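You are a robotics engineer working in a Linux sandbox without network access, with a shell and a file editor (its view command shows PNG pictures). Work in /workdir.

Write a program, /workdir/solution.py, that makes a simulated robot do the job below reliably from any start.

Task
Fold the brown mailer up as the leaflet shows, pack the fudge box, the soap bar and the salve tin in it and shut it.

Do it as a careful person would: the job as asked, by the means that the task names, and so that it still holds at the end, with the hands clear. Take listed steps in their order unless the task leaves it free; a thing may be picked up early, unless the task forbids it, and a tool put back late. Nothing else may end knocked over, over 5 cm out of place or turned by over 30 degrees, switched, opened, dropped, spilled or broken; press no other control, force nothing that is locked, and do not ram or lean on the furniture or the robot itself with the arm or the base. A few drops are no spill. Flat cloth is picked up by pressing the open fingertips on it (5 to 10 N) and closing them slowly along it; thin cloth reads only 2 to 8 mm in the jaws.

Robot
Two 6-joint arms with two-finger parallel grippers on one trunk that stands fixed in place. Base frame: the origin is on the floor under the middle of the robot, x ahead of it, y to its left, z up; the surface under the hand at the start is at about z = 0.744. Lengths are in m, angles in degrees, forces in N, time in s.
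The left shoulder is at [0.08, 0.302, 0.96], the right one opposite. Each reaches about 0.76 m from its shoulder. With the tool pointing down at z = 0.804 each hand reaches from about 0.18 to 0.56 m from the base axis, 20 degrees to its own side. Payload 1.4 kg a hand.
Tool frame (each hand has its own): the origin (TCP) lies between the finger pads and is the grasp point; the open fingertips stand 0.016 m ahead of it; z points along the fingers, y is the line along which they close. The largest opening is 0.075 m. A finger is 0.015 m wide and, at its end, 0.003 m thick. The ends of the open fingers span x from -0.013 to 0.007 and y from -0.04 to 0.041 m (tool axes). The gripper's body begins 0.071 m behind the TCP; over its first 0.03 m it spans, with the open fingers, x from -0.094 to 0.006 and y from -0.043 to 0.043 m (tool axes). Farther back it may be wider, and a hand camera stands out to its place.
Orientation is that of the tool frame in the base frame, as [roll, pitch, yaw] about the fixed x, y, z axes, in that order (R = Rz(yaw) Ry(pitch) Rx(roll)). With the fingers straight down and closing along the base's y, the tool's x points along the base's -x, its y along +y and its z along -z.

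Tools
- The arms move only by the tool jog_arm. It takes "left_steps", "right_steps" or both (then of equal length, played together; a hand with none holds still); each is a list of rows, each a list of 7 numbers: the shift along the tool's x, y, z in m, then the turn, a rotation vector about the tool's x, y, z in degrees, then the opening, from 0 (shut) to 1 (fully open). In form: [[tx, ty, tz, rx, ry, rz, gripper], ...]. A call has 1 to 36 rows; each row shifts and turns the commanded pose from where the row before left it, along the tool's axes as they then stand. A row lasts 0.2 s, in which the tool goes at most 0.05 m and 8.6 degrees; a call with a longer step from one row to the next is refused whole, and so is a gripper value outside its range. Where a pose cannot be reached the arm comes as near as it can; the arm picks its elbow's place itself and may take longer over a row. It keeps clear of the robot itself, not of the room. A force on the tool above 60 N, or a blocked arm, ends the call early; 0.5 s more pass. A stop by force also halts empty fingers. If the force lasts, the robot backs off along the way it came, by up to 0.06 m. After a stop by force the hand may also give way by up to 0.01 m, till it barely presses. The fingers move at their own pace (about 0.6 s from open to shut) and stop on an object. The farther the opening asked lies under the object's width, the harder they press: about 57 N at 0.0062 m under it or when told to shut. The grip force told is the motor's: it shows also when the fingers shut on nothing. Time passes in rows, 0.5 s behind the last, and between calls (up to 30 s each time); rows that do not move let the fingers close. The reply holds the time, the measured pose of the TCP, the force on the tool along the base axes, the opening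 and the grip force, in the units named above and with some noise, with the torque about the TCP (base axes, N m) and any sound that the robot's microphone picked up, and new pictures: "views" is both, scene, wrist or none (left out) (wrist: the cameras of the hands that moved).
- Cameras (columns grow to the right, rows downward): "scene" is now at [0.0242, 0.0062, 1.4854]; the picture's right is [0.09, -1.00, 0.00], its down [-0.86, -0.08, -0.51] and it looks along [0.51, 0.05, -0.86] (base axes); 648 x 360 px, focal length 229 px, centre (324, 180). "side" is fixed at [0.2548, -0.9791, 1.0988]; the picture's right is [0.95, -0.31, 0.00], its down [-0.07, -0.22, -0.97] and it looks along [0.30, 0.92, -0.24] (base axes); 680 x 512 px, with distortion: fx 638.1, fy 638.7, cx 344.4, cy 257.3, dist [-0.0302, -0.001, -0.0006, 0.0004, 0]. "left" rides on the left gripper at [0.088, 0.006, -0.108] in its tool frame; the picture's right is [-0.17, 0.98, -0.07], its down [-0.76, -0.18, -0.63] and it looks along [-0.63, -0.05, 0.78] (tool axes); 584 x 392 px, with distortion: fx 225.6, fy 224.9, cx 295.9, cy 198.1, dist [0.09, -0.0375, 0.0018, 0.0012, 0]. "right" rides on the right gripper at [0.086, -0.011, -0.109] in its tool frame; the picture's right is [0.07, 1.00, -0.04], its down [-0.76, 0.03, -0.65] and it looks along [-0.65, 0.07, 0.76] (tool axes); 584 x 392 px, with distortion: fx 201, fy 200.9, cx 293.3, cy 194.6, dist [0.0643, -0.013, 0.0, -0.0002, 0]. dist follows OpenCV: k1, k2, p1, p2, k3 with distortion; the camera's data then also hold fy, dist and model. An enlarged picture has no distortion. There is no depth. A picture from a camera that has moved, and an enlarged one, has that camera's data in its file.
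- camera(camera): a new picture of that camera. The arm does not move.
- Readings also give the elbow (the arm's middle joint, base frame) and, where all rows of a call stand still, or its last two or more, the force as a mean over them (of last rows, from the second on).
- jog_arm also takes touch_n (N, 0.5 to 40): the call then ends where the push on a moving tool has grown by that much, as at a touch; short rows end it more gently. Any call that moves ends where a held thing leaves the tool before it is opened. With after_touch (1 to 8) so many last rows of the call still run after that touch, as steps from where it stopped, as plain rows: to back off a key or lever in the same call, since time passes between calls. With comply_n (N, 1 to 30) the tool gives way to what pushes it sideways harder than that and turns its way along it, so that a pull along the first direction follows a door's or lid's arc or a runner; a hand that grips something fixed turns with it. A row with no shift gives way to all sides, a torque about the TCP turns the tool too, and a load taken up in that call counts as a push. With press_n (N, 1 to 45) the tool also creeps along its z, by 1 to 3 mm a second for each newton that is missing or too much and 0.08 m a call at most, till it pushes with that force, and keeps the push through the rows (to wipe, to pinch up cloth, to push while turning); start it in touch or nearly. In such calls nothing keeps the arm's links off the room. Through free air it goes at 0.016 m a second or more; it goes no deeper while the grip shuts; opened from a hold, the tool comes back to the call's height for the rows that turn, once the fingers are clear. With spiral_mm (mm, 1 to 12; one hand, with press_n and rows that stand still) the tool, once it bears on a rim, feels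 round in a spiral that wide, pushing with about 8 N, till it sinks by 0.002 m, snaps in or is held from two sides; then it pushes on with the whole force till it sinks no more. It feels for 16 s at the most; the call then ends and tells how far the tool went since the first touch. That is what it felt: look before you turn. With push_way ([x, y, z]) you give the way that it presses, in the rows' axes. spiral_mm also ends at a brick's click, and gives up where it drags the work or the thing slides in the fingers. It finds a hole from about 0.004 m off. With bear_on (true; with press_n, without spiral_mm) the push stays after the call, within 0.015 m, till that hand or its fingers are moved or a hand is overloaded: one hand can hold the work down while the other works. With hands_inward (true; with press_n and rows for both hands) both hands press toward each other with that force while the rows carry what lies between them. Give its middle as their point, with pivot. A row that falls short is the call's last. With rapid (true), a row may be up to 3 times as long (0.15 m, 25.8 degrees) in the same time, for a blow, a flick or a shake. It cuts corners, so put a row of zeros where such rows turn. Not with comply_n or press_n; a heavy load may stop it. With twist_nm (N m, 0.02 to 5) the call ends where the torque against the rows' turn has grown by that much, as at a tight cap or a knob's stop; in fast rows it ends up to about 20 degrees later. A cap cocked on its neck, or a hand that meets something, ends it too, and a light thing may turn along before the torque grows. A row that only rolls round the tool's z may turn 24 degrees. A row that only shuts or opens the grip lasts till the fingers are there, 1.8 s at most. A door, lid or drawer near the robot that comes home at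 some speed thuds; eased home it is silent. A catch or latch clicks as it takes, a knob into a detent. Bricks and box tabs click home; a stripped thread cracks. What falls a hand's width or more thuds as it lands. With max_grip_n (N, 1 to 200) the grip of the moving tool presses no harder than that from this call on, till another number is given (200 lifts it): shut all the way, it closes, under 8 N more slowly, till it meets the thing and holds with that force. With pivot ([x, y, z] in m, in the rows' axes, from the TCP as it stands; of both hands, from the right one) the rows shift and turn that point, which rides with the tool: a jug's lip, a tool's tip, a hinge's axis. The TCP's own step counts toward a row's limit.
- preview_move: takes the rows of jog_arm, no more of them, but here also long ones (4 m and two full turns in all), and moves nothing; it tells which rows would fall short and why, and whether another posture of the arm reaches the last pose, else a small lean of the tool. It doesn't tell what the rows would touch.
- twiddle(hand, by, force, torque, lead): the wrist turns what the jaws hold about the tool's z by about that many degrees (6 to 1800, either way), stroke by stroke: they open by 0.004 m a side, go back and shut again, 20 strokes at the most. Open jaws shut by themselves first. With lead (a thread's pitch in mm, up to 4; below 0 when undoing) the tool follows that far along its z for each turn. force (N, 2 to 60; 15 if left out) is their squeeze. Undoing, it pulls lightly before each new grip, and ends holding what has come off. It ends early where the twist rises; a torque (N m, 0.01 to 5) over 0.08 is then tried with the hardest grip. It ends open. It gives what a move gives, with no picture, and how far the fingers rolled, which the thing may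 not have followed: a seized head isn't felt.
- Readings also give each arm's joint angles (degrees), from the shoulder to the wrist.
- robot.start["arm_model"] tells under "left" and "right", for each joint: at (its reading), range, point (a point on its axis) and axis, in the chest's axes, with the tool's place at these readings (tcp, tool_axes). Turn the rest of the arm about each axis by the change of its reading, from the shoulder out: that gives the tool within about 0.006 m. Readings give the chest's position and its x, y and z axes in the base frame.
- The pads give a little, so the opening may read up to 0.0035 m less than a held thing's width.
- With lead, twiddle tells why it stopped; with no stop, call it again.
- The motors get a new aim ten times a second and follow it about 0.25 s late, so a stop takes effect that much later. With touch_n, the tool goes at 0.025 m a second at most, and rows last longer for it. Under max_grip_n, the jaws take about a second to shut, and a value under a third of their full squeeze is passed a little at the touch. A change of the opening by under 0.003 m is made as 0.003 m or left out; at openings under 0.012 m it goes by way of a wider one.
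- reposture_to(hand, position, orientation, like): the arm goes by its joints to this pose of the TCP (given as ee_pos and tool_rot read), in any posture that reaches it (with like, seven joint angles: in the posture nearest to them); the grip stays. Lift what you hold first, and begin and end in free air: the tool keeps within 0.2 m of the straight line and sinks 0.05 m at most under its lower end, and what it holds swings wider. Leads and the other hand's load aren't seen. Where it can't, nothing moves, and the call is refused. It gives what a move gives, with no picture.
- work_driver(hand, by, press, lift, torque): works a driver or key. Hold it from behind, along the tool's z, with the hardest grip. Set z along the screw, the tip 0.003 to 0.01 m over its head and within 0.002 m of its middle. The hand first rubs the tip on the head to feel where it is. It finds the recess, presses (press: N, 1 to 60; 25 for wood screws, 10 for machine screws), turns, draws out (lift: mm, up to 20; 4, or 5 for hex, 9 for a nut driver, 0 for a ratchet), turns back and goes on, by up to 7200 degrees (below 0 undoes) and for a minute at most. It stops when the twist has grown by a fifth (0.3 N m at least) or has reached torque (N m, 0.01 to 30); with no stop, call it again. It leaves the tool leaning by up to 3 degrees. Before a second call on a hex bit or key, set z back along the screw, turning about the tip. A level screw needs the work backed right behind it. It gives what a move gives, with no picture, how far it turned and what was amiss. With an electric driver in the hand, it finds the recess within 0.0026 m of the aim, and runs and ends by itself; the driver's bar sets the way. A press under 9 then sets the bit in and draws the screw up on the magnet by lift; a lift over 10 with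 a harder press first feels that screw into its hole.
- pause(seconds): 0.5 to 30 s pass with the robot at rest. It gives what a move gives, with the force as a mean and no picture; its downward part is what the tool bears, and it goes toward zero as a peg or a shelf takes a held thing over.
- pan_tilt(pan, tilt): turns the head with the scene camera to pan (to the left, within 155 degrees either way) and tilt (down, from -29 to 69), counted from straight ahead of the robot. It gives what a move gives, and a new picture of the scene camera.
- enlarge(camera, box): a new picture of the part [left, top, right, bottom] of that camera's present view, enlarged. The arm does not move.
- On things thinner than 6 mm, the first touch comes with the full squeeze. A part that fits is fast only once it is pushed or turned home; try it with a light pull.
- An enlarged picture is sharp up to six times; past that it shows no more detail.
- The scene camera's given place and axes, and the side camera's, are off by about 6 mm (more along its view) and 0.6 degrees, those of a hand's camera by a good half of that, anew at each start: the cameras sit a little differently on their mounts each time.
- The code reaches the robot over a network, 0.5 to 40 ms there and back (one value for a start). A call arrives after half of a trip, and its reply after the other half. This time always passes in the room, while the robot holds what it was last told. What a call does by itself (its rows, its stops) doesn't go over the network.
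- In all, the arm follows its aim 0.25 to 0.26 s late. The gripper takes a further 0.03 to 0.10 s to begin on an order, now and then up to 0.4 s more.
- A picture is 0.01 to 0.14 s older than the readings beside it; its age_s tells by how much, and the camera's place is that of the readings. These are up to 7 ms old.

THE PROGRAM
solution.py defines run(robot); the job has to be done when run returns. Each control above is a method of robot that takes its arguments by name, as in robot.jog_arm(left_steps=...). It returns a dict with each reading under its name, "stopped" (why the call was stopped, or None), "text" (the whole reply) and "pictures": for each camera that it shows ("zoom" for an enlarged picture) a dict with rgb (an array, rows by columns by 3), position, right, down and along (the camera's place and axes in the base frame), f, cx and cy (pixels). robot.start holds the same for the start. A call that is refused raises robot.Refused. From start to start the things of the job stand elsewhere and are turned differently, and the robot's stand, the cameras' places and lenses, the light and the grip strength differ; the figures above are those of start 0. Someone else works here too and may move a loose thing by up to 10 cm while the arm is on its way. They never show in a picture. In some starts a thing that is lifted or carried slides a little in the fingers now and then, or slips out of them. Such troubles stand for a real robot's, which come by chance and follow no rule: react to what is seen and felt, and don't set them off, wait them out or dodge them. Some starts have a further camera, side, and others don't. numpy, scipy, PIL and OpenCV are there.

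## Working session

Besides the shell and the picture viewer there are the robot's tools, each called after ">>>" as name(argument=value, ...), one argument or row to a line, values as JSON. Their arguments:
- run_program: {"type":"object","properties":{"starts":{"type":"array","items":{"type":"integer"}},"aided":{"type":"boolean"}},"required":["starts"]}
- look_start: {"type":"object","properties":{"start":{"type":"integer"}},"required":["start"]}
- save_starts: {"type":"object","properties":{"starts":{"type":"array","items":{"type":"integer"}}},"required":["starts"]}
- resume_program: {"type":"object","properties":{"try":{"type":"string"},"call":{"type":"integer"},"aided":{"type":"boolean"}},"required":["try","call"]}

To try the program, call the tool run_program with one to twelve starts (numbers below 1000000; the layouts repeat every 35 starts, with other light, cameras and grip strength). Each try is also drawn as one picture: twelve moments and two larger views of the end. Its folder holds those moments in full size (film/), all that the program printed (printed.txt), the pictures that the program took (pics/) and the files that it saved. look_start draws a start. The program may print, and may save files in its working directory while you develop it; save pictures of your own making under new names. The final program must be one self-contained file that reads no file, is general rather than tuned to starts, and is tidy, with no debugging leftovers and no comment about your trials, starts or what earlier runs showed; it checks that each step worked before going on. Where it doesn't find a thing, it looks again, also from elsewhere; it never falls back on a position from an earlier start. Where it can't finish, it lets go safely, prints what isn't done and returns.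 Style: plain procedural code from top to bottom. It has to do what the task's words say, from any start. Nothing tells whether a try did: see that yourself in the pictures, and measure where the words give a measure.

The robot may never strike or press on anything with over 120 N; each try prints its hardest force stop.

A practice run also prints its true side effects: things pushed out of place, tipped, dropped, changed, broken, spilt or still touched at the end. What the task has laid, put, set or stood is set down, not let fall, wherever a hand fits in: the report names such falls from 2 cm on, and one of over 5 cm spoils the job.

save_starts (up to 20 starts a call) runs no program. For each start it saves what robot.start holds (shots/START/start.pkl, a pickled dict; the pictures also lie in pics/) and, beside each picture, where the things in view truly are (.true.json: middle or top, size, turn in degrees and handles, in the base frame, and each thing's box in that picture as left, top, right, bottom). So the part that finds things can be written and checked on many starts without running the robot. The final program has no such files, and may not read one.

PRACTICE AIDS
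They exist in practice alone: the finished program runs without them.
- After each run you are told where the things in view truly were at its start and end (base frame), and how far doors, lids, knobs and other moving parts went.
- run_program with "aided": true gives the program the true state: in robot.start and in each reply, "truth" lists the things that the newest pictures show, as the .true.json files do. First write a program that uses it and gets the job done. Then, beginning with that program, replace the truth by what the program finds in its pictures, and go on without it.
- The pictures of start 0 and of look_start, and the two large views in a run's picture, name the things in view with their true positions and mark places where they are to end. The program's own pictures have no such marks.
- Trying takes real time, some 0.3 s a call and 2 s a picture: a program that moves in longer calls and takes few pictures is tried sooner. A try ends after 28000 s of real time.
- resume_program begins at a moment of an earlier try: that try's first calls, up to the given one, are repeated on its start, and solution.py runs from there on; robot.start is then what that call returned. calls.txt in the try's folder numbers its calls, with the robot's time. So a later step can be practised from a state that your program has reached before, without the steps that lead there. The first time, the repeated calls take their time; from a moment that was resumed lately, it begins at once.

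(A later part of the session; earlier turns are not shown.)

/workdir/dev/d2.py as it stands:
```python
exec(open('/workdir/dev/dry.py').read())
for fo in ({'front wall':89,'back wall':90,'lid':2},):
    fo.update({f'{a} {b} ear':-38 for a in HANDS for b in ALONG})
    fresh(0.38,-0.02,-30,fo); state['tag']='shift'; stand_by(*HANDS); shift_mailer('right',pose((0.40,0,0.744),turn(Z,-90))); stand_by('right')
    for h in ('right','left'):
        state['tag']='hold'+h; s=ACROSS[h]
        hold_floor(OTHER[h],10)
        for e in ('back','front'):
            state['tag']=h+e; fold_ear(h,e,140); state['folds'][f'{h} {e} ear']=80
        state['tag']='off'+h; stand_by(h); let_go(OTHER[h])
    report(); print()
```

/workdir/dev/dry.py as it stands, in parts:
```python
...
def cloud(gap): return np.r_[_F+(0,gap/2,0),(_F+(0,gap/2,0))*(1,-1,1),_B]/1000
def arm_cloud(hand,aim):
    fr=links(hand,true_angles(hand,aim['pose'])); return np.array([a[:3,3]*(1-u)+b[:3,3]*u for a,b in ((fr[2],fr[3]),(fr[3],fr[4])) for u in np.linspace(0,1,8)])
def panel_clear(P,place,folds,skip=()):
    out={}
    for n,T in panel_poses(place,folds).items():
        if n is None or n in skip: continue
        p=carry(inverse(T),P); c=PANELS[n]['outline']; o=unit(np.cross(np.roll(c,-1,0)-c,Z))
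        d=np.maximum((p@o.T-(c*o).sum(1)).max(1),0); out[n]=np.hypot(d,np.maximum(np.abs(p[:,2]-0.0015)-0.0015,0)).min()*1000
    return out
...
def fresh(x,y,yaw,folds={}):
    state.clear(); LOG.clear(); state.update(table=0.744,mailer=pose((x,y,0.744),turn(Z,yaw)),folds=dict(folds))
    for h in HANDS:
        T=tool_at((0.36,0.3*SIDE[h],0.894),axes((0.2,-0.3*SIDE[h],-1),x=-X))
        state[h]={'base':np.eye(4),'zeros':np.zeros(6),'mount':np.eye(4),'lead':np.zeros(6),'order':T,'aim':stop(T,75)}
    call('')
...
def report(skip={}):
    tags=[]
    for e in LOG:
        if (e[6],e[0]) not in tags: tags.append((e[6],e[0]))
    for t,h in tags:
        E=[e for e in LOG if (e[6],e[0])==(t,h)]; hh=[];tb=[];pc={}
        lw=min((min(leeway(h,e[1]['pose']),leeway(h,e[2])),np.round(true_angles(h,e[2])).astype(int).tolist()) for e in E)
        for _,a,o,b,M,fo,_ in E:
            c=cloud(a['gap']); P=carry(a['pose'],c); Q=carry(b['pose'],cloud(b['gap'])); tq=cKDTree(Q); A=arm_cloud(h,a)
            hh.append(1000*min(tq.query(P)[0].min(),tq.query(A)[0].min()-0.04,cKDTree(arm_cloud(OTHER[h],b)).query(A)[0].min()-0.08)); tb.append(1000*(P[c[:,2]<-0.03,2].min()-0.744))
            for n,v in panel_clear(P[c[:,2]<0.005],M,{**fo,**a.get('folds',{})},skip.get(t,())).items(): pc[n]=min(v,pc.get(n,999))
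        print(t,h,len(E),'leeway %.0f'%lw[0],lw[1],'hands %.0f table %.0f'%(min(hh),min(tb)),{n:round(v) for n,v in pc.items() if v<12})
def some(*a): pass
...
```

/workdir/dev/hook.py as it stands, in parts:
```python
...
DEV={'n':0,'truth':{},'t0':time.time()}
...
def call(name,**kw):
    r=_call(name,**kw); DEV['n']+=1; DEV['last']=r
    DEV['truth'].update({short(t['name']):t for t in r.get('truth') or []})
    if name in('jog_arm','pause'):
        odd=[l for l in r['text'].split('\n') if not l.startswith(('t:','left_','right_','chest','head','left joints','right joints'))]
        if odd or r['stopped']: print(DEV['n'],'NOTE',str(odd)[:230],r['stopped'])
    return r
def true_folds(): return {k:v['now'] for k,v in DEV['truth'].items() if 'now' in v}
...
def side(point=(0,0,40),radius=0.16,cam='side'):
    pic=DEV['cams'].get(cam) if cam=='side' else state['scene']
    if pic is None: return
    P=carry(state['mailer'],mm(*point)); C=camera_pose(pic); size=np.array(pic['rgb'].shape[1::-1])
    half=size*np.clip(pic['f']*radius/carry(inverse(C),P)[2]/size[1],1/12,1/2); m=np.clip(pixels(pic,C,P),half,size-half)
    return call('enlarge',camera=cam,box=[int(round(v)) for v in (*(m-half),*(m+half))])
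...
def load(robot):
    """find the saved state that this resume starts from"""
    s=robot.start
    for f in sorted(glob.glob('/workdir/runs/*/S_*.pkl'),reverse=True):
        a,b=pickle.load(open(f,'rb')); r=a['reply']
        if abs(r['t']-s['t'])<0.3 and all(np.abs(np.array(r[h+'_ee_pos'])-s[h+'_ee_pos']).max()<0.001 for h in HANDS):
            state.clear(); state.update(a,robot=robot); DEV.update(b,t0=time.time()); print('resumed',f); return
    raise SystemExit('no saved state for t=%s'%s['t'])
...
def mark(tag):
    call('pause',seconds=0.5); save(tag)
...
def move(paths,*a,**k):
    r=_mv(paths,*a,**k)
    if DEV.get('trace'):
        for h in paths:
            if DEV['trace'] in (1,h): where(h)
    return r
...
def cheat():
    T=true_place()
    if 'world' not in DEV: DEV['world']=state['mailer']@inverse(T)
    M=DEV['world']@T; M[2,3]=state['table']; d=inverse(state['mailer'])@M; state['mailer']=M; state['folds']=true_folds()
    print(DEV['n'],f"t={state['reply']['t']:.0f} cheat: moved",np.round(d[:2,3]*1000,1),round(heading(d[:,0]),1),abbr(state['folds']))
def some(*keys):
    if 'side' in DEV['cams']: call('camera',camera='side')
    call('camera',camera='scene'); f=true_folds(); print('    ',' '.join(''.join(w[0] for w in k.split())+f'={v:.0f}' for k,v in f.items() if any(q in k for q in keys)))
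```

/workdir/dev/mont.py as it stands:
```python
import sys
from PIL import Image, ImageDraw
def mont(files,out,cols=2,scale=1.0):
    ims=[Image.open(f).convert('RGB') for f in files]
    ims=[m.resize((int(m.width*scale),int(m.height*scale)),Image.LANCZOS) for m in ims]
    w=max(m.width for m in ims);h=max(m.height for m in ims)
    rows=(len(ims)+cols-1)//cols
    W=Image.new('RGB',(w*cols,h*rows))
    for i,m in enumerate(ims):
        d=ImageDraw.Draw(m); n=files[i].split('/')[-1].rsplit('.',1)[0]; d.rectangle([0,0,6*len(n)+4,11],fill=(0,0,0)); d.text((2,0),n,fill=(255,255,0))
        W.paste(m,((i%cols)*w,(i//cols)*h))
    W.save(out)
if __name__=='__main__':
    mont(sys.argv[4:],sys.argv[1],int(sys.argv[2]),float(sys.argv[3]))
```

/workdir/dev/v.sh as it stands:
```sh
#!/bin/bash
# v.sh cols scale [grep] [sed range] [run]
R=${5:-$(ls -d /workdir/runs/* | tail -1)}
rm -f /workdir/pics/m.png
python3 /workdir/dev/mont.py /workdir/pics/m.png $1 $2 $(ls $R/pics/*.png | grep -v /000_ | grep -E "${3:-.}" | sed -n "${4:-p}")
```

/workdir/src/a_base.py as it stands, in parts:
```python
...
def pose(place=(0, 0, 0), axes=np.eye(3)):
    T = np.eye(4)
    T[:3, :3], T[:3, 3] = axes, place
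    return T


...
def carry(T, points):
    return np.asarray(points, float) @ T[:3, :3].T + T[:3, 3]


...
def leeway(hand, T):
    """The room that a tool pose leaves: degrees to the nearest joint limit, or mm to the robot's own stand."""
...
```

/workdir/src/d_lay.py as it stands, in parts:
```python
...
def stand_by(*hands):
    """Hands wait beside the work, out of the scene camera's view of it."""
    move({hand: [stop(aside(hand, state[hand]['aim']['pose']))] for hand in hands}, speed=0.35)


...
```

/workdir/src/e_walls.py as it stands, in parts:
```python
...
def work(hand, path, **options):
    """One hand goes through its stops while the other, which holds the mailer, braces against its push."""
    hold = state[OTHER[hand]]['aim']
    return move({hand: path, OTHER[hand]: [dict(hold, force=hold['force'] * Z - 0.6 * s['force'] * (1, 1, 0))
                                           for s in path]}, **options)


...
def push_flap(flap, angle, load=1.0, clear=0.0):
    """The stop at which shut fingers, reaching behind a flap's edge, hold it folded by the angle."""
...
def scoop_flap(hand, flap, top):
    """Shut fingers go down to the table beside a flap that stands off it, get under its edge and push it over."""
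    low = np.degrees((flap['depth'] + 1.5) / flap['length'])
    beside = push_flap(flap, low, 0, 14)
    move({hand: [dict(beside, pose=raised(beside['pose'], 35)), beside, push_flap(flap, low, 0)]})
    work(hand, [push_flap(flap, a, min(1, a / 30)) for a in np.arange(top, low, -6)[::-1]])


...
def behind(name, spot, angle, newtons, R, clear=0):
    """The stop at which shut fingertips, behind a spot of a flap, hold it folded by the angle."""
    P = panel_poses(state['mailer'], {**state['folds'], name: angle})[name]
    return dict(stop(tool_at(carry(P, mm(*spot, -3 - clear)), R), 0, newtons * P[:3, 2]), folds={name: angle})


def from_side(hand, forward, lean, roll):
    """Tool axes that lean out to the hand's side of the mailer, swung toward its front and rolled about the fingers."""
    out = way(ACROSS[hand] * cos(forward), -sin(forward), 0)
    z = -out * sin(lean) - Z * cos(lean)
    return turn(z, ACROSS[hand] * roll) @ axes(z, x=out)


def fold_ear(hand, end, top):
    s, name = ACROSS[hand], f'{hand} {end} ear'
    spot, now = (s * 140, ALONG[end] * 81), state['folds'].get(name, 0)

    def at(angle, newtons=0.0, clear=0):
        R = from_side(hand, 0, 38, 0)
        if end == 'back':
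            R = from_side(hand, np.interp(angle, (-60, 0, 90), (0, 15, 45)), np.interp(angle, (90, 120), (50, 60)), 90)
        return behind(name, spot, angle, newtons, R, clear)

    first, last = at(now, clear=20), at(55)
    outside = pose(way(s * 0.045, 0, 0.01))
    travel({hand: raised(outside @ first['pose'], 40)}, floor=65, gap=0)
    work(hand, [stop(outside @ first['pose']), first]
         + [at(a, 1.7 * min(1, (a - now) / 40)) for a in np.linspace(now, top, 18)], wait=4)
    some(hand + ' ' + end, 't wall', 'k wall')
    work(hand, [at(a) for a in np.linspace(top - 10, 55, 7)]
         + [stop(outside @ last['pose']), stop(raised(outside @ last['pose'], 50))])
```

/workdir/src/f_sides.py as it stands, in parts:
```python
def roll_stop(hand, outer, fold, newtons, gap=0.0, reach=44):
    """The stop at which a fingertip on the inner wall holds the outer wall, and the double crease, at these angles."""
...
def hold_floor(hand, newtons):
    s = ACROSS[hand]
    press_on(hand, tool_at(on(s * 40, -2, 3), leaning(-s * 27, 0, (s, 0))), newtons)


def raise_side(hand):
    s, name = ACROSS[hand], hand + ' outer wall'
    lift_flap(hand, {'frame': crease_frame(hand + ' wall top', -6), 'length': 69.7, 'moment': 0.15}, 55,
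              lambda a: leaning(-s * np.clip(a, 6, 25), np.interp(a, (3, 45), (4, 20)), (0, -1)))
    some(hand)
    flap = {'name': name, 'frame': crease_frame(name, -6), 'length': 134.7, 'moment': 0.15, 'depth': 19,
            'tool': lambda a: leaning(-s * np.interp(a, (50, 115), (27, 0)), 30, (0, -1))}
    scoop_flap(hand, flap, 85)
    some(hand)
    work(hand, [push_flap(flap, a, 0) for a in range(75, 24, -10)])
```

View /workdir/pics/m.png

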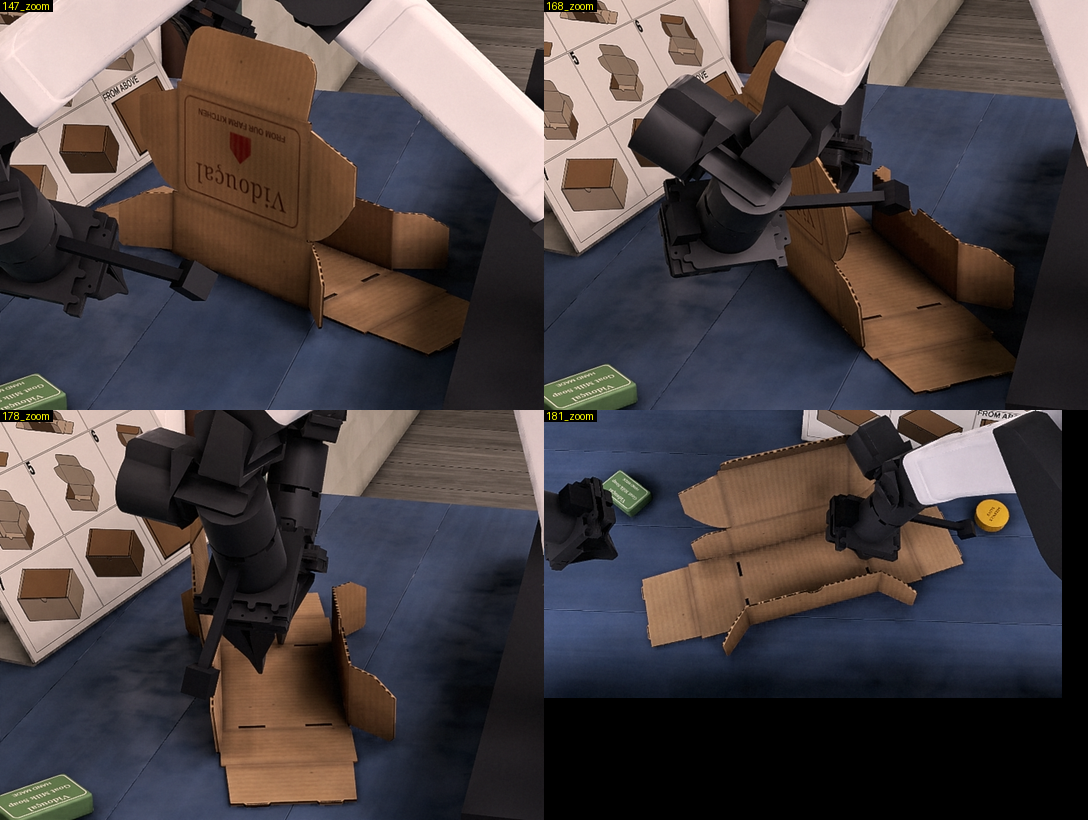

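```bash
cd /workdir && python3 - <<'E'
p='dev/dry.py'; s=open(p).read()
s=s.replace('''return np.array([a[:3,3]*(1-u)+b[:3,3]*u for a,b in ((fr[2],fr[3]),(fr[3],fr[4])) for u in np.linspace(0,1,8)])''','''return np.array([a[:3,3]*(1-u)+b[:3,3]*u for a,b in ((fr[2],fr[3]),(fr[3],fr[4]),(fr[4],fr[4]@pose(mm(55,0,0)))) for u in np.linspace(0,1,8)])''')
s=s.replace('''        print(t,h,len(E)''','''            for n,v in panel_clear(A,M,{**fo,**a.get('folds',{})}).items(): pc['ARM '+n]=min(v-40,pc.get('ARM '+n,999))
            tb.append(1000*(A[:,2].min()-0.744)-40)
        print(t,h,len(E)''')
s+="def eye(*a): pass\ndef side(*a): pass\n"
open(p,'w').write(s)
E
python3 dev/d2.py | grep -v shift | head -5; sed -i 's/press_on(hand, tool_at(on(s \* 40, -2, 3), leaning(-s \* 27, 0, (s, 0))), newtons)/press_on(hand, tool_at(on(s * 28, -6, 3), leaning(-s * 8, 30, (0, -1))), newtons)/' src/f_sides.py; python3 dev/d2.py | grep -v shift | head -7
```

```text
holdright left 16 leeway 37 [-10, 8, 112, 51, 72, -7] hands 174 table 42 {'floor': 9, 'front wall': 9, 'back wall': 12, 'lid': 8, 'tuck': 6, 'left wing': 8, 'ARM lid': -19, 'ARM tuck': -32, 'ARM left wing': -13}
rightback right 63 leeway 22 [17, 43, 145, -66, 65, 75] hands 69 table 18 {'right back ear': 0, 'right wing': 10}
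rightback left 52 leeway 63 [32, 43, 106, 21, 71, -55] hands 69 table 42 {'floor': 9, 'front wall': 9, 'back wall': 12, 'lid': 9, 'left wing': 11, 'ARM lid': -19, 'ARM tuck': -30, 'ARM left wing': -10}
rightfront right 65 leeway 27 [-14, -4, 148, 27, 53, -76] hands 24 table 37 {'right front ear': 0, 'right back ear': 11, 'ARM lid': 7, 'ARM tuck': 11}
rightfront left 52 leeway 63 [33, 43, 106, 21, 69, -55] hands 24 table 42 {'floor': 9, 'front wall': 9, 'back wall': 12, 'lid': 9, 'left wing': 11, 'ARM lid': -19, 'ARM tuck': -30, 'ARM left wing': -10}
holdright left 17 leeway 28 [8, -7, 147, 12, 105, 45] hands 164 table 36 {'floor': 8, 'front wall': 2, 'left front ear': 7}
rightback right 63 leeway 22 [17, 43, 145, -66, 65, 75] hands 59 table 18 {'right back ear': 0, 'right wing': 10}
rightback left 52 leeway 36 [41, 38, 120, 5, 101, 40] hands 59 table 36 {'floor': 8, 'front wall': 4, 'left front ear': 7}
rightfront right 65 leeway 27 [-14, -4, 148, 27, 53, -76] hands 29 table 37 {'right front ear': 0, 'right back ear': 11, 'ARM lid': 7, 'ARM tuck': 11}
rightfront left 52 leeway 34 [41, 38, 120, 5, 101, 40] hands 29 table 36 {'floor': 8, 'front wall': 4, 'left front ear': 7}
offright right 3 leeway 38 [-11, 13, 126, 35, 52, -80] hands 183 table 98 {}
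offright left 11 leeway 28 [8, -5, 147, 10, 105, 44] hands 226 table 36 {'floor': 8, 'front wall': 4, 'left front ear': 7}
```

```bash
cd /workdir && sed -i 's/on(s \* 28, -6, 3), leaning(-s \* 8, 30, (0, -1))/on(s * 28, -1, 3), leaning(-s * 8, 28, (0, -1))/' src/f_sides.py && sed -i 's/R = from_side(hand, 0, 38, 0)/R = from_side(hand, 10, 38, 0)/' src/e_walls.py && sed -i "s/'lid':2}/'lid':0,'tuck':15}/" dev/d2.py && python3 dev/d2.py | grep -v shift | head -5
cat > solution.py <<'E'
exec(open('/workdir/dev/hook.py').read())
def run(robot):
    load(robot); cheat()
    for h in ('left',):
        hold_floor(OTHER[h],14)
        for e in ('back','front'):
            fold_ear(h,e,140); some(h,'t wall','k wall'); side((0,0,60),0.2)
        stand_by(h); cheat(); side((0,0,60),0.2,'scene'); mark('ears')
E
```

```text
holdright left 17 leeway 32 [7, -5, 143, 14, 103, 43] hands 165 table 38 {'floor': 8, 'front wall': 9, 'lid': 6, 'left front ear': 10, 'left wing': 12}
rightback right 63 leeway 22 [17, 43, 145, -66, 65, 75] hands 63 table 18 {'right back ear': 0, 'right wing': 11}
rightback left 52 leeway 44 [40, 39, 117, 8, 99, 39] hands 63 table 38 {'floor': 8, 'front wall': 9, 'lid': 6, 'left front ear': 11, 'left wing': 12}
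rightfront right 64 leeway 22 [-13, -9, 153, 19, 55, -63] hands 31 table 37 {'front wall': 7, 'right front ear': 0}
rightfront left 52 leeway 42 [40, 39, 117, 8, 100, 39] hands 31 table 38 {'floor': 8, 'front wall': 9, 'lid': 6, 'left front ear': 11, 'left wing': 12}
```

>>> resume_program(
  try="058_start8",
  call=125,
  aided=true,
)

```text
start 8: the program ran to its end; ended at 250 s after 25 calls; force stops 0; side effects: farm box is still touched; picture: runs/059_start8/film.png
truly, at the start (base frame, m): brown mailer middle [0.368, 0.042, 0.74], turned 1.0 degrees; fudge box middle [0.269, 0.498, 0.75], turned 164.0 degrees; brown mailer inside top [0.368, 0.046, 0.742], turned 1.0 degrees; soap bar middle [0.511, 0.309, 0.749], turned 45.0 degrees; salve tin middle [0.492, -0.259, 0.748], turned 139.0 degrees; brown mailer left front ear middle [0.248, -0.05, 0.74], turned to -0.0 degrees (shut 90.0, open 0.0); brown mailer left outer wall middle [0.237, 0.04, 0.74], turned to -0.0 degrees (shut 90.0, open 0.0); brown mailer front wall middle [0.369, -0.049, 0.74], turned to 0.0 degrees (shut 90.0, open 0.0); brown mailer left wall top middle [0.201, 0.039, 0.74], turned to -0.0 degrees (shut 90.0, open 0.0); brown mailer left inner wall middle [0.166, 0.038, 0.74], turned to -0.0 degrees (shut 90.0, open 0.0); brown mailer left back ear middle [0.245, 0.13, 0.74], turned to 0.0 degrees (shut 90.0, open 0.0); brown mailer lid middle [0.364, 0.223, 0.74], turned to -0.0 degrees (shut 90.0, open 0.0); brown mailer back wall middle [0.366, 0.134, 0.74], turned to -0.0 degrees (shut 90.0, open 0.0); brown mailer left lid wing middle [0.253, 0.222, 0.74], turned to 0.0 degrees (shut 90.0, open 0.0); brown mailer tuck flap middle [0.363, 0.31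, 0.74], turned to -0.0 degrees (shut 90.0, open 0.0); brown mailer right front ear middle [0.491, -0.046, 0.74], turned to -0.0 degrees (shut 90.0, open 0.0)
truly, at the end (base frame, m): brown mailer middle [0.408, -0.02, 0.74], turned -95.0 degrees; fudge box middle [0.269, 0.498, 0.75], turned 164.0 degrees; brown mailer inside top [0.412, -0.02, 0.742], turned -95.0 degrees; soap bar middle [0.525, 0.309, 0.749], turned 51.0 degrees; salve tin middle [0.486, -0.271, 0.748], turned 142.0 degrees; brown mailer front wall middle [0.352, -0.015, 0.773], turned to 94.1 degrees (shut 90.0, open 0.0); brown mailer back wall middle [0.471, -0.026, 0.773], turned to 82.0 degrees (shut 90.0, open 0.0); brown mailer right outer wall middle [0.396, -0.151, 0.741], turned to 0.8 degrees (shut 90.0, open 0.0); brown mailer right front ear middle [0.323, -0.127, 0.773], turned to -42.9 degrees (shut 90.0, open 0.0); brown mailer right back ear middle [0.476, -0.143, 0.769], turned to -36.5 degrees (shut 90.0, open 0.0); brown mailer left back ear middle [0.455, 0.075, 0.775], turned to 80.3 degrees (shut 90.0, open 0.0); brown mailer lid middle [0.485, -0.027, 0.862], turned to -0.8 degrees (shut 90.0, open 0.0); brown mailer right wall top middle [0.392, -0.186, 0.741], turned to -0.2 degrees (shut 90.0, open 0.0); brown mailer left inner wall middle [0.427, 0.181, 0.741], turned to 0.0 degrees (shut 90.0, open 0.0); brown mailer left front ear middle [0.365, 0.106, 0.771], turned to 4.8 degrees (shut 90.0, open 0.0); brown mailer right lid wing middle [0.474, -0.138, 0.862], turned to 0.1 degrees (shut 90.0, open 0.0)
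truly, parts that move: brown mailer left front ear turns from 90 (shut) to 0 (open) degrees: -0 at the start, -43 to 22.6 on the way, 4.8 at the end; brown mailer left outer wall turns from 90 (shut) to 0 (open) degrees: -0 at the start, -2.5 to 0.1 on the way, -0 at the end; brown mailer front wall turns from 90 (shut) to 0 (open) degrees: 0 at the start, 0 to 100.9 on the way, 94.1 at the end; brown mailer left wall top turns from 90 (shut) to 0 (open) degrees: -0 at the start, -0 to 2 on the way, 1.3 at the end; brown mailer left inner wall turns from 90 (shut) to 0 (open) degrees: -0 at the start, -0 to -0 on the way, 0 at the end; brown mailer left back ear turns from 90 (shut) to 0 (open) degrees: 0 at the start, -71.2 to 139.8 on the way, 80.3 at the end; brown mailer lid turns from 90 (shut) to 0 (open) degrees: -0 at the start, -20.6 to 33.5 on the way, -0.8 at the end; brown mailer back wall turns from 90 (shut) to 0 (open) degrees: -0 at the start, -0 to 160.2 on the way, 82 at the end
resumed /workdir/runs/058_start8/S_B.pkl
126 t=213 cheat: moved [0. 0.] 0.0 lfe=-43 fw=90 lbe=-37 bw=90 t=15 rfe=-43 rbe=-37
     fw=90 lwt=0 lbe=140 bw=81 rwt=-0
     lfe=-43 low=0 fw=90 lwt=0 liw=0 lbe=80 bw=81 lw=0 rwt=-0
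     lfe=22 fw=101 lwt=2 bw=82 rwt=-0
     lfe=5 low=-0 fw=94 lwt=1 liw=0 lbe=80 bw=82 lw=0 rwt=-0
148 t=248 cheat: moved [ 7.9 11.1] -5.3 lfe=5 fw=94 lwt=1 lbe=80 bw=82 t=15 rfe=-43 rbe=-36
SAVED ears at call 150 t=250 real=48
```

```bash
cd /workdir && dev/v.sh 3 0.7 zoom
```

```text
(no output)
```

View /workdir/pics/m.png

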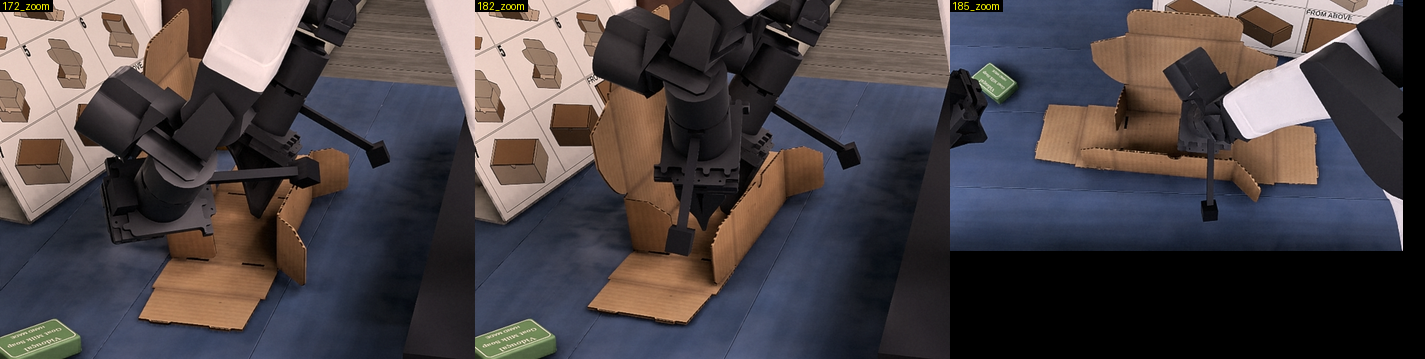

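```bash
cd /workdir && cat > dev/d5.py <<'E'
exec(open('/workdir/dev/dry.py').read())
import sys,itertools
h='left'; s=-1
for end,y in (('front',72),('back',76)):
  fo={'front wall':90,'back wall':88,'tuck':15,'left back ear':80 if end=='front' else 0,'left front ear':-40}
  fresh(0.40,0,-90,fo); hold_floor('right',10); b=state['right']['aim']; tq=cKDTree(carry(b['pose'],cloud(0))); c=cloud(0); AB=arm_cloud('right',b)
  for ang in (-45,0,45,90,120,145):
    res=[]
    for sw,le,ro in itertools.product(range(-45,76,15),(20,30,40,50,60),(-30,0,30,60,90,120)):
        a=behind(f'left {end} ear',(s*140,ALONG[end]*y),ang,0,from_side(h,sw,le,ro)); lw=leeway(h,a['pose'])
        if lw<10: continue
        P=carry(a['pose'],c); A=arm_cloud(h,a); f={**fo,**a['folds']}
        d=min(min(panel_clear(P[c[:,2]<-0.025],state['mailer'],f).values()),1000*(P[c[:,2]<-0.025,2].min()-0.744)-3,1000*tq.query(P)[0].min()-5,min(panel_clear(A,state['mailer'],f).values())-38,1000*cKDTree(AB).query(A)[0].min()-85)
        res.append((round(d),sw,le,ro))
    print(end,ang,sorted(res)[::-1][:9])
E
python3 dev/d5.py
```

```text
front -45 [(18, -15, 50, 60), (17, -15, 50, 90), (16, 0, 50, 90), (16, 0, 50, 60), (15, 60, 40, -30), (15, 15, 50, 60), (15, -30, 50, 60), (14, 75, 30, 90), (14, 45, 40, -30)]
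front 0 [(22, 75, 40, 90), (21, 45, 50, 90), (20, 75, 40, 60), (20, 60, 40, 90), (19, 60, 40, 60), (19, 30, 50, 90), (19, 30, 50, 60), (18, 45, 40, 90), (18, 45, 40, 60)]
front 45 [(22, 75, 50, 90), (22, 75, 50, 60), (22, 60, 50, 90), (22, 60, 50, 60), (22, 45, 50, 90), (22, 45, 50, 60), (22, 45, 40, 90), (22, 30, 50, 90), (22, 30, 50, 60)]
front 90 [(22, 30, 50, 90), (19, 30, 50, 60), (17, 45, 50, 90), (16, 30, 40, 90), (15, 15, 30, 120), (14, 45, 50, 60), (14, 30, 30, 120), (13, 0, 40, 0), (12, 45, 30, 120)]
front 120 [(10, 30, 50, 90), (10, 30, 40, 120), (8, 15, 40, 120), (7, 30, 30, 120), (7, 0, 40, 0), (6, 30, 60, 90), (6, 30, 50, 60), (6, 15, 60, 90), (5, 45, 60, 90)]
front 145 [(4, 0, 40, 30), (3, 15, 40, 120), (1, 0, 40, 0), (0, 75, 40, 30), (0, 75, 40, 0), (0, 75, 30, 30), (0, 75, 20, 60), (0, 60, 50, 90), (0, 60, 50, 60)]
back -45 [(19, 0, 50, 90), (18, 15, 50, 90), (18, 0, 50, 60), (18, -15, 50, 90), (17, 0, 40, 90), (17, -15, 50, 60), (16, -15, 40, 90), (15, 15, 40, 90), (15, 0, 30, 120)]
back 0 [(19, -15, 50, 90), (18, 30, 50, 90), (18, 15, 50, 90), (18, 0, 50, 90), (18, -15, 50, 60), (17, 30, 50, 60), (17, 15, 50, 60), (17, 0, 50, 60), (15, 60, 40, 120)]
back 45 [(20, 15, 50, 90), (19, 75, 50, 60), (19, 30, 50, 90), (18, 75, 50, 90), (18, 60, 50, 90), (18, 45, 50, 90), (18, 0, 50, 90), (17, 30, 40, 90), (16, 75, 40, 90)]
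back 90 [(24, 45, 50, 90), (20, 60, 50, 60), (18, 45, 30, 120), (17, 60, 40, 90), (17, 45, 40, 120), (17, 30, 40, 120), (17, 30, 30, -30), (16, 60, 30, 90), (16, 45, 40, 90)]
back 120 [(13, 60, 50, 60), (13, 45, 50, 90), (12, 45, 60, 90), (11, 30, 60, 90), (10, 30, 40, 120), (8, 75, 40, 30), (8, 75, 40, 0), (8, 45, 30, 120), (7, 45, 40, 120)]
back 145 [(11, 45, 60, 90), (8, 30, 40, -30), (6, 45, 40, 120), (4, 60, 60, 60), (2, 60, 50, 60), (2, 60, 40, 90), (1, 75, 50, 30), (1, 60, 50, 30), (1, 45, 50, 90)]
```

```bash
cd /workdir && cat > dev/d6.py <<'E'
exec(open('/workdir/dev/dry.py').read())
from scipy.optimize import minimize
h='left'; s=-1
for end,y,x0 in (('front',73,[0,50,60,35,50,60,0,40,20]),('back',76,[0,50,90,25,50,90,45,60,90])):
  fo={'front wall':90,'back wall':88,'tuck':15,'left back ear':80 if end=='front' else 0,'left front ear':-40}
  fresh(0.40,0,-90,fo); hold_floor('right',10); b=state['right']['aim']; tq=cKDTree(carry(b['pose'],cloud(0))); c=cloud(0); c=c[c[:,2]<-0.025][::2]; AB=cKDTree(arm_cloud('right',b))
  angs=(-45,-20,0,25,50,70,90,110,125,140); want=np.array([15,15,18,18,18,15,12,10,8,6])
  def ev(v):
    out=[]
    for ang in angs:
        a=behind(f'left {end} ear',(s*140,ALONG[end]*y),ang,0,from_side(h,*[np.interp(ang,(-45,45,140),v[i::3]) for i in range(3)]))
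        P=carry(a['pose'],c); A=arm_cloud(h,a); f={**fo,**a['folds']}
        out.append(min(leeway(h,a['pose'])+3,min(panel_clear(P,state['mailer'],f,[n for n in PANELS if 'right' in n or 'tab' in n]).values()),1000*(P[:,2].min()-0.744)-3,1000*tq.query(P)[0].min()-5,min(panel_clear(A,state['mailer'],f).values())-38,1000*AB.query(A)[0].min()-85))
    return np.array(out)
  r=minimize(lambda v:np.exp(-(ev(v)-want)/4).sum(),x0,method='Nelder-Mead',options={'maxfev':400,'initial_simplex':np.r_[[x0],x0+12*np.eye(9)]})
  print(end,np.round(r.x),np.round(ev(r.x)),np.round(ev(np.array(x0))))
E
time python3 dev/d6.py
```

```text
front [-26.  55.  64.  65.  46.  57.  -3.  45.   3.] [22. 17. 19. 23. 23. 20. 16.  8.  9.  6.] [16. 17. 18. 22. 27. 23.  2.  0.  0.  6.]
back [ 8. 56. 90. 16. 56. 87. 47. 52. 97.] [21. 19. 20. 22. 24. 25. 25. 24. 21. 17.] [19. 18. 18. 18. 19. 23. 26. 22. 19. 17.]
real	0m31.934s
user	0m32.065s
sys	0m0.032s
```

```bash
cd /workdir && python3 - <<'E'
p='src/e_walls.py'; s=open(p).read()
old=s[s.index("    spot, now = (s * 140"):s.index("    first, last = at(now")]
new='''    spot, now = (s * 140, ALONG[end] * 74), state['folds'].get(name, 0)
    stances = {'front': ((-20, 60, -3), (55, 46, 45), (64, 57, 3)), 'back': ((8, 16, 47), (55, 55, 52), (90, 87, 97))}[end]

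    def at(angle, newtons=0.0, clear=0):
        return behind(name, spot, angle, newtons, from_side(hand, *[np.interp(angle, (-45, 45, 140), v) for v in stances]), clear)

'''
s=s.replace(old,new); open(p,'w').write(s)
E
python3 dev/d2.py | grep -v shift | head -5
cat > solution.py <<'E'
exec(open('/workdir/dev/hook.py').read())
def run(robot):
    load(robot); cheat()
    for h in ('left',):
        hold_floor(OTHER[h],14)
        for e in ('back','front'):
            fold_ear(h,e,142); some(h,'t wall','k wall'); side((0,0,60),0.2)
        stand_by(h); cheat(); side((0,0,60),0.2,'scene'); mark('ears')
E
```

```text
holdright left 17 leeway 32 [7, -5, 143, 14, 103, 43] hands 165 table 38 {'floor': 8, 'front wall': 9, 'lid': 6, 'left front ear': 10, 'left wing': 12}
rightback right 63 leeway 33 [-18, 51, 86, 34, 35, 10] hands 45 table 15 {'right back ear': 1, 'right wing': 12}
rightback left 52 leeway 44 [40, 39, 117, 8, 99, 39] hands 45 table 38 {'floor': 8, 'front wall': 9, 'lid': 6, 'left front ear': 11, 'left wing': 12}
rightfront right 85 leeway 6 [-27, 26, 129, 45, 38, -51] hands 41 table 10 {'lid': 7, 'right front ear': 0, 'right back ear': 4, 'right inner wall': 7, 'right front tab': 7, 'right wing': 0, 'ARM right wing': 7}
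rightfront left 75 leeway 42 [40, 39, 117, 8, 100, 39] hands 41 table 38 {'floor': 8, 'front wall': 9, 'lid': 6, 'left front ear': 11, 'left wing': 12}
```

>>> resume_program(
  try="058_start8",
  call=125,
  aided=true,
)

```text
start 8: the program ran to its end; ended at 254 s after 25 calls; force stops 0; side effects: farm box is still touched; picture: runs/060_start8/film.png
truly, at the start (base frame, m): brown mailer middle [0.368, 0.042, 0.74], turned 1.0 degrees; fudge box middle [0.269, 0.498, 0.75], turned 164.0 degrees; brown mailer inside top [0.368, 0.046, 0.742], turned 1.0 degrees; soap bar middle [0.511, 0.309, 0.749], turned 45.0 degrees; salve tin middle [0.492, -0.259, 0.748], turned 139.0 degrees; brown mailer left front ear middle [0.248, -0.05, 0.74], turned to -0.0 degrees (shut 90.0, open 0.0); brown mailer left outer wall middle [0.237, 0.04, 0.74], turned to -0.0 degrees (shut 90.0, open 0.0); brown mailer front wall middle [0.369, -0.049, 0.74], turned to 0.0 degrees (shut 90.0, open 0.0); brown mailer left wall top middle [0.201, 0.039, 0.74], turned to -0.0 degrees (shut 90.0, open 0.0); brown mailer left inner wall middle [0.166, 0.038, 0.74], turned to -0.0 degrees (shut 90.0, open 0.0); brown mailer left back ear middle [0.245, 0.13, 0.74], turned to 0.0 degrees (shut 90.0, open 0.0); brown mailer lid middle [0.364, 0.223, 0.74], turned to -0.0 degrees (shut 90.0, open 0.0); brown mailer back wall middle [0.366, 0.134, 0.74], turned to -0.0 degrees (shut 90.0, open 0.0); brown mailer left lid wing middle [0.253, 0.222, 0.74], turned to 0.0 degrees (shut 90.0, open 0.0); brown mailer tuck flap middle [0.363, 0.31, 0.74], turned to -0.0 degrees (shut 90.0, open 0.0); brown mailer right front ear middle [0.491, -0.046, 0.74], turned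 to -0.0 degrees (shut 90.0, open 0.0)
truly, at the end (base frame, m): brown mailer middle [0.398, -0.012, 0.74], turned -90.0 degrees; fudge box middle [0.269, 0.498, 0.75], turned 164.0 degrees; brown mailer inside top [0.402, -0.012, 0.742], turned -90.0 degrees; soap bar middle [0.525, 0.309, 0.749], turned 51.0 degrees; salve tin middle [0.486, -0.271, 0.748], turned 142.0 degrees; brown mailer front wall middle [0.336, -0.012, 0.772], turned to 84.1 degrees (shut 90.0, open 0.0); brown mailer back wall middle [0.461, -0.012, 0.773], turned to 83.0 degrees (shut 90.0, open 0.0); brown mailer right outer wall middle [0.398, -0.143, 0.74], turned to 0.0 degrees (shut 90.0, open 0.0); brown mailer right front ear middle [0.318, -0.126, 0.77], turned to -43.0 degrees (shut 90.0, open 0.0); brown mailer left inner wall middle [0.398, 0.191, 0.74], turned to 0.0 degrees (shut 90.0, open 0.0); brown mailer right back ear middle [0.476, -0.128, 0.769], turned to -36.6 degrees (shut 90.0, open 0.0); brown mailer left front ear middle [0.362, 0.086, 0.774], turned to 84.0 degrees (shut 90.0, open 0.0); brown mailer left back ear middle [0.435, 0.086, 0.775], turned to 83.1 degrees (shut 90.0, open 0.0); brown mailer lid middle [0.473, -0.012, 0.862], turned to -0.8 degrees (shut 90.0, open 0.0); brown mailer right wall top middle [0.398, -0.178, 0.74], turned to -0.2 degrees (shut 90.0, open 0.0); brown mailer left wall top middle [0.398, 0.155, 0.74], turned to 0.0 degrees (shut 90.0, open 0.0)
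truly, parts that move: brown mailer left front ear turns from 90 (shut) to 0 (open) degrees: -0 at the start, -43 to 146.2 on the way, 84 at the end; brown mailer left outer wall turns from 90 (shut) to 0 (open) degrees: -0 at the start, -0 to 0.1 on the way, 0 at the end; brown mailer front wall turns from 90 (shut) to 0 (open) degrees: 0 at the start, 0 to 89.9 on the way, 84.1 at the end; brown mailer left wall top turns from 90 (shut) to 0 (open) degrees: -0 at the start, -0 to -0 on the way, 0 at the end; brown mailer left inner wall turns from 90 (shut) to 0 (open) degrees: -0 at the start, -0 to -0 on the way, 0 at the end; brown mailer left back ear turns from 90 (shut) to 0 (open) degrees: 0 at the start, -36.6 to 144.1 on the way, 83.1 at the end; brown mailer lid turns from 90 (shut) to 0 (open) degrees: -0 at the start, -0.8 to -0 on the way, -0.8 at the end; brown mailer back wall turns from 90 (shut) to 0 (open) degrees: -0 at the start, -0 to 90.5 on the way, 83 at the end
resumed /workdir/runs/058_start8/S_B.pkl
126 t=213 cheat: moved [0. 0.] 0.0 lfe=-43 fw=90 lbe=-37 bw=90 t=15 rfe=-43 rbe=-37
     fw=90 lwt=0 lbe=144 bw=83 rwt=-0
     lfe=-43 low=0 fw=90 lwt=0 liw=0 lbe=83 bw=83 lw=0 rwt=-0
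     lfe=146 fw=84 lwt=0 bw=83 rwt=-0
     lfe=84 low=0 fw=84 lwt=0 liw=0 lbe=83 bw=83 lw=0 rwt=-0
148 t=253 cheat: moved [-0.2  1. ] -0.0 lfe=84 fw=84 lbe=83 bw=83 t=15 rfe=-43 rbe=-37
SAVED ears at call 150 t=254 real=51
```

```bash
cd /workdir && python3 - <<'E'
p='src/f_sides.py'; s=open(p).read()
s=s.replace("'moment': 0.15}, 55,","'moment': 0.17}, 45,").replace('''    work(hand, [push_flap(flap, a, 0) for a in range(75, 24, -10)])
''','').replace("scoop_flap(hand, flap, 85)","scoop_flap(hand, flap, 100)")
open(p,'w').write(s)
E
cat > solution.py <<'E'
exec(open('/workdir/dev/hook.py').read())
def run(robot):
    load(robot); h='left'; s=ACROSS[h]
    def look(t=''): side((s*90,0,50),0.11); some(h,'t wall','k wall')
    press=state['right']['aim']; move({'right':[dict(press,force=-18*Z)]})
    raise_side(h); look(); mark('up'); DEV['trace']=h
    if true_folds()[h+' outer wall']<25: return
    for a,b in ((20,61),(68,93),(100,117)):
        work(h,[roll_stop(h,92,f,np.interp(f,(15,45),(1.3,3.2)),np.interp(f,(30,75,100,115),(0,60,60,52))) for f in range(a,b,8)]); look()
    mark('roll')
    for a,b in ((120,141),(150,161),(170,181)):
        work(h,[roll_stop(h,90,f,3.2*(180-f)/60,10+44*sin(f)) for f in range(a,b,10)],max_grip_n=20); look()
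E
```

```text
(no output)
```

>>> resume_program(
  try="060_start8",
  call=150,
  aided=true,
)

```text
start 8: the program ran to its end; ended at 283 s after 41 calls; force stops 0; side effects: farm box is still touched; farm box left side is still touched; farm box left inner is still touched; picture: runs/061_start8/film.png
truly, at the start (base frame, m): brown mailer middle [0.368, 0.042, 0.74], turned 1.0 degrees; fudge box middle [0.269, 0.498, 0.75], turned 164.0 degrees; brown mailer inside top [0.368, 0.046, 0.742], turned 1.0 degrees; soap bar middle [0.511, 0.309, 0.749], turned 45.0 degrees; salve tin middle [0.492, -0.259, 0.748], turned 139.0 degrees; brown mailer left front ear middle [0.248, -0.05, 0.74], turned to -0.0 degrees (shut 90.0, open 0.0); brown mailer left outer wall middle [0.237, 0.04, 0.74], turned to -0.0 degrees (shut 90.0, open 0.0); brown mailer front wall middle [0.369, -0.049, 0.74], turned to 0.0 degrees (shut 90.0, open 0.0); brown mailer left wall top middle [0.201, 0.039, 0.74], turned to -0.0 degrees (shut 90.0, open 0.0); brown mailer left inner wall middle [0.166, 0.038, 0.74], turned to -0.0 degrees (shut 90.0, open 0.0); brown mailer left back ear middle [0.245, 0.13, 0.74], turned to 0.0 degrees (shut 90.0, open 0.0); brown mailer lid middle [0.364, 0.223, 0.74], turned to -0.0 degrees (shut 90.0, open 0.0); brown mailer back wall middle [0.366, 0.134, 0.74], turned to -0.0 degrees (shut 90.0, open 0.0); brown mailer left lid wing middle [0.253, 0.222, 0.74], turned to 0.0 degrees (shut 90.0, open 0.0); brown mailer tuck flap middle [0.363, 0.31, 0.74], turned to -0.0 degrees (shut 90.0, open 0.0); brown mailer right front ear middle [0.491, -0.046, 0.74], turned to -0.0 degrees (shut 90.0, open 0.0)
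truly, at the end (base frame, m): brown mailer middle [0.398, -0.012, 0.74], turned -90.0 degrees; fudge box middle [0.269, 0.498, 0.75], turned 164.0 degrees; brown mailer inside top [0.402, -0.012, 0.742], turned -90.0 degrees; soap bar middle [0.525, 0.309, 0.749], turned 51.0 degrees; salve tin middle [0.486, -0.271, 0.748], turned 142.0 degrees; brown mailer left inner wall middle [0.398, 0.074, 0.78], turned to 128.4 degrees (shut 90.0, open 0.0); brown mailer left outer wall middle [0.398, 0.086, 0.773], turned to 90.4 degrees (shut 90.0, open 0.0); brown mailer left front ear middle [0.362, 0.083, 0.774], turned to 90.0 degrees (shut 90.0, open 0.0); brown mailer left wall top middle [0.398, 0.084, 0.808], turned to 36.5 degrees (shut 90.0, open 0.0); brown mailer left back ear middle [0.435, 0.083, 0.775], turned to 89.9 degrees (shut 90.0, open 0.0); brown mailer front wall middle [0.336, -0.012, 0.772], turned to 83.9 degrees (shut 90.0, open 0.0); brown mailer back wall middle [0.461, -0.012, 0.773], turned to 82.6 degrees (shut 90.0, open 0.0); brown mailer right outer wall middle [0.398, -0.143, 0.74], turned to 0.0 degrees (shut 90.0, open 0.0); brown mailer right front ear middle [0.318, -0.126, 0.769], turned to -43.0 degrees (shut 90.0, open 0.0); brown mailer left lid wing middle [0.474, 0.1, 0.862], turned to 0.1 degrees (shut 90.0, open 0.0); brown mailer right back ear middle [0.477, -0.128, 0.769], turned to -36.6 degrees (shut 90.0, open 0.0)
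truly, parts that move: brown mailer left front ear turns from 90 (shut) to 0 (open) degrees: -0 at the start, -43 to 146.2 on the way, 90 at the end; brown mailer left outer wall turns from 90 (shut) to 0 (open) degrees: -0 at the start, -0 to 90.4 on the way, 90.4 at the end; brown mailer front wall turns from 90 (shut) to 0 (open) degrees: 0 at the start, 0 to 89.9 on the way, 83.9 at the end; brown mailer left wall top turns from 90 (shut) to 0 (open) degrees: -0 at the start, -0 to 36.5 on the way, 36.5 at the end; brown mailer left inner wall turns from 90 (shut) to 0 (open) degrees: -0 at the start, -0 to 130.5 on the way, 128.4 at the end; brown mailer left back ear turns from 90 (shut) to 0 (open) degrees: 0 at the start, -36.6 to 144.1 on the way, 89.9 at the end; brown mailer lid turns from 90 (shut) to 0 (open) degrees: -0 at the start, -0.8 to -0 on the way, -0.8 at the end; brown mailer back wall turns from 90 (shut) to 0 (open) degrees: -0 at the start, -0 to 90.5 on the way, 82.6 at the end
resumed /workdir/runs/060_start8/S_ears.pkl
155 45 48 left at [-207.9   -8.1   51.8] err [ 5.7 -2.1  2. ] F [ 7.  -0.8 -4.8] gap 75.0 q [  9.  19. 128.  11.  67.  18.]
     lfe=84 low=0 lwt=3 liw=14 lbe=83 lw=0
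     lfe=89 low=88 lwt=10 liw=24 lbe=89 lw=0
     lfe=89 low=88 fw=84 lwt=10 liw=24 lbe=89 bw=82 lw=0 rwt=-0
SAVED up at call 166 t=273 real=25
167  left at [-55.4  -8.3  90.5] err [-1.2 -2.3 -3.8] F [-1.1 -0.5 -3.1] gap 39.8 q [ 40.  22. 113.  23. 108.  37.]
     lfe=90 low=90 fw=84 lwt=25 liw=47 lbe=90 bw=82 lw=0 rwt=-0
171  left at [-49.4 -10.2  64. ] err [-2.5 -4.2 -5.5] F [-0.2 -0.6 -4.2] gap 60.0 q [ 40.  25. 116.  17. 108.  36.]
     lfe=90 low=90 fw=84 lwt=29 liw=77 lbe=90 bw=82 lw=0 rwt=-0
175 NOTE ['the left forearm leant on something, up to 5 N'] None
175  left at [-55.2  -9.1  48.8] err [-4.7 -3.1 -1.8] F [ 0.8  1.  -2.8] gap 52.0 q [ 40.  27. 117.  14. 109.  37.]
     lfe=89 low=88 fw=84 lwt=27 liw=100 lbe=89 bw=82 lw=0 rwt=-0
SAVED roll at call 179 t=279 real=38
180 NOTE ['the left forearm leant on something, up to 4 N'] None
180  left at [-63.8  -4.2  40.5] err [-1.4  1.8  4.4] F [ 0.7  2.  -4.4] gap 37.5 q [ 40.  28. 118.  10. 108.  36.]
     lfe=89 low=89 fw=84 lwt=25 liw=115 lbe=89 bw=82 lw=0 rwt=-0
184 NOTE ['the left forearm leant on something, up to 5 N'] None
184  left at [-74.1  -2.4  31.2] err [1.  3.6 4.4] F [ 3.4  3.2 -1.8] gap 25.5 q [ 39.  29. 120.   7. 108.  36.]
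     lfe=90 low=90 fw=84 lwt=26 liw=130 lbe=90 bw=82 lw=0 rwt=-0
188  left at [-81.7  -1.6  30.3] err [4.4 4.4 7.8] F [ 2.2  3.3 -4.9] gap 19.3 q [ 38.  29. 121.   5. 108.  35.]
     lfe=90 low=90 fw=84 lwt=36 liw=128 lbe=90 bw=83 lw=0 rwt=-0
```

```bash
cd /workdir && dev/v.sh 4 0.6 zoom
```

```text
(no output)
```

View /workdir/pics/m.png

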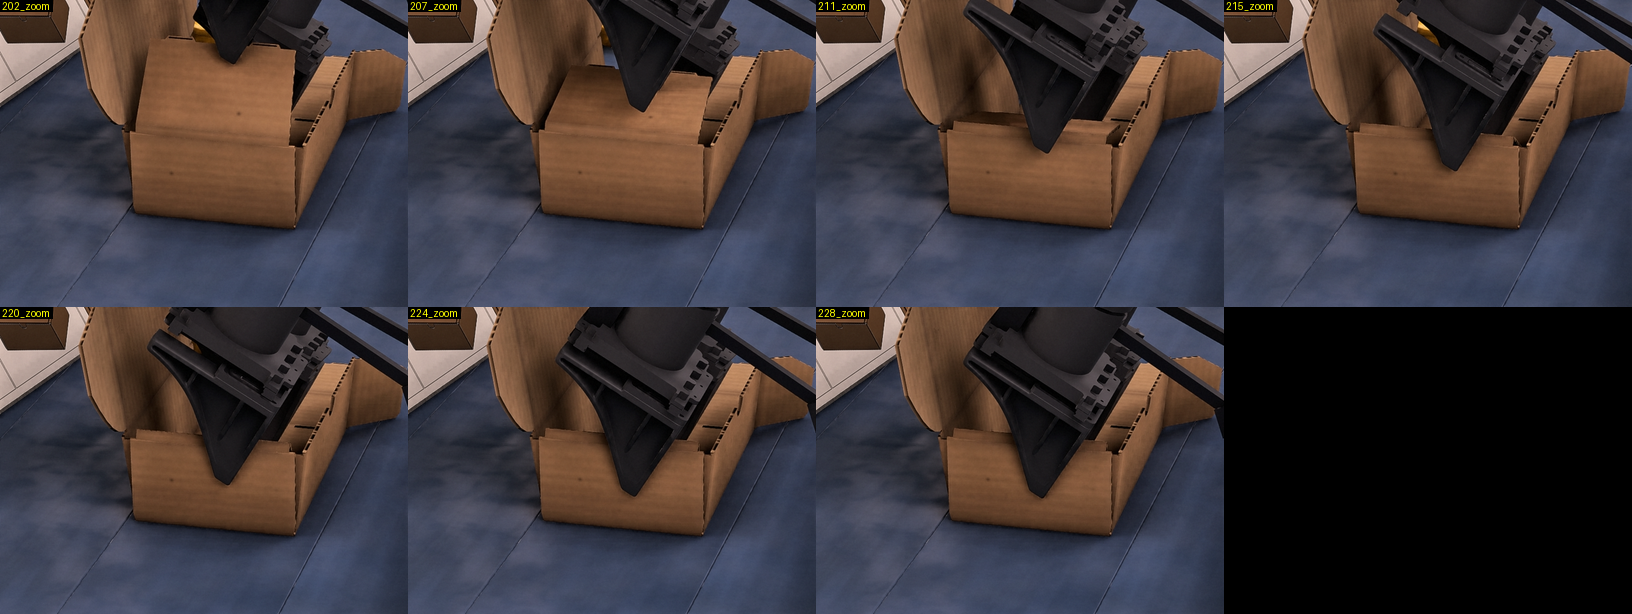

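```bash
cd /workdir && cat > solution.py <<'E'
exec(open('/workdir/dev/hook.py').read())
def run(robot):
    load(robot); h='left'; s=ACROSS[h]
    def look(t=''): side((s*90,0,50),0.11); some(h,'t wall','k wall'); print(state['reply']['left_grasp_force'])
    work(h,[roll_stop(h,90,f,3.2*(180-f)/60,10+44*sin(f)) for f in range(120,181,10)],max_grip_n=20); look()
    for n in (20,30,45):
        work(h,[roll_stop(h,90,180,0,0)],max_grip_n=n,wait=1.2); look()
    work(h,[dict(roll_stop(h,90,180,0,0),gap=30)],max_grip_n=200,wait=0.6); look()
    call('camera',camera='right')
E
```

```text
(no output)
```

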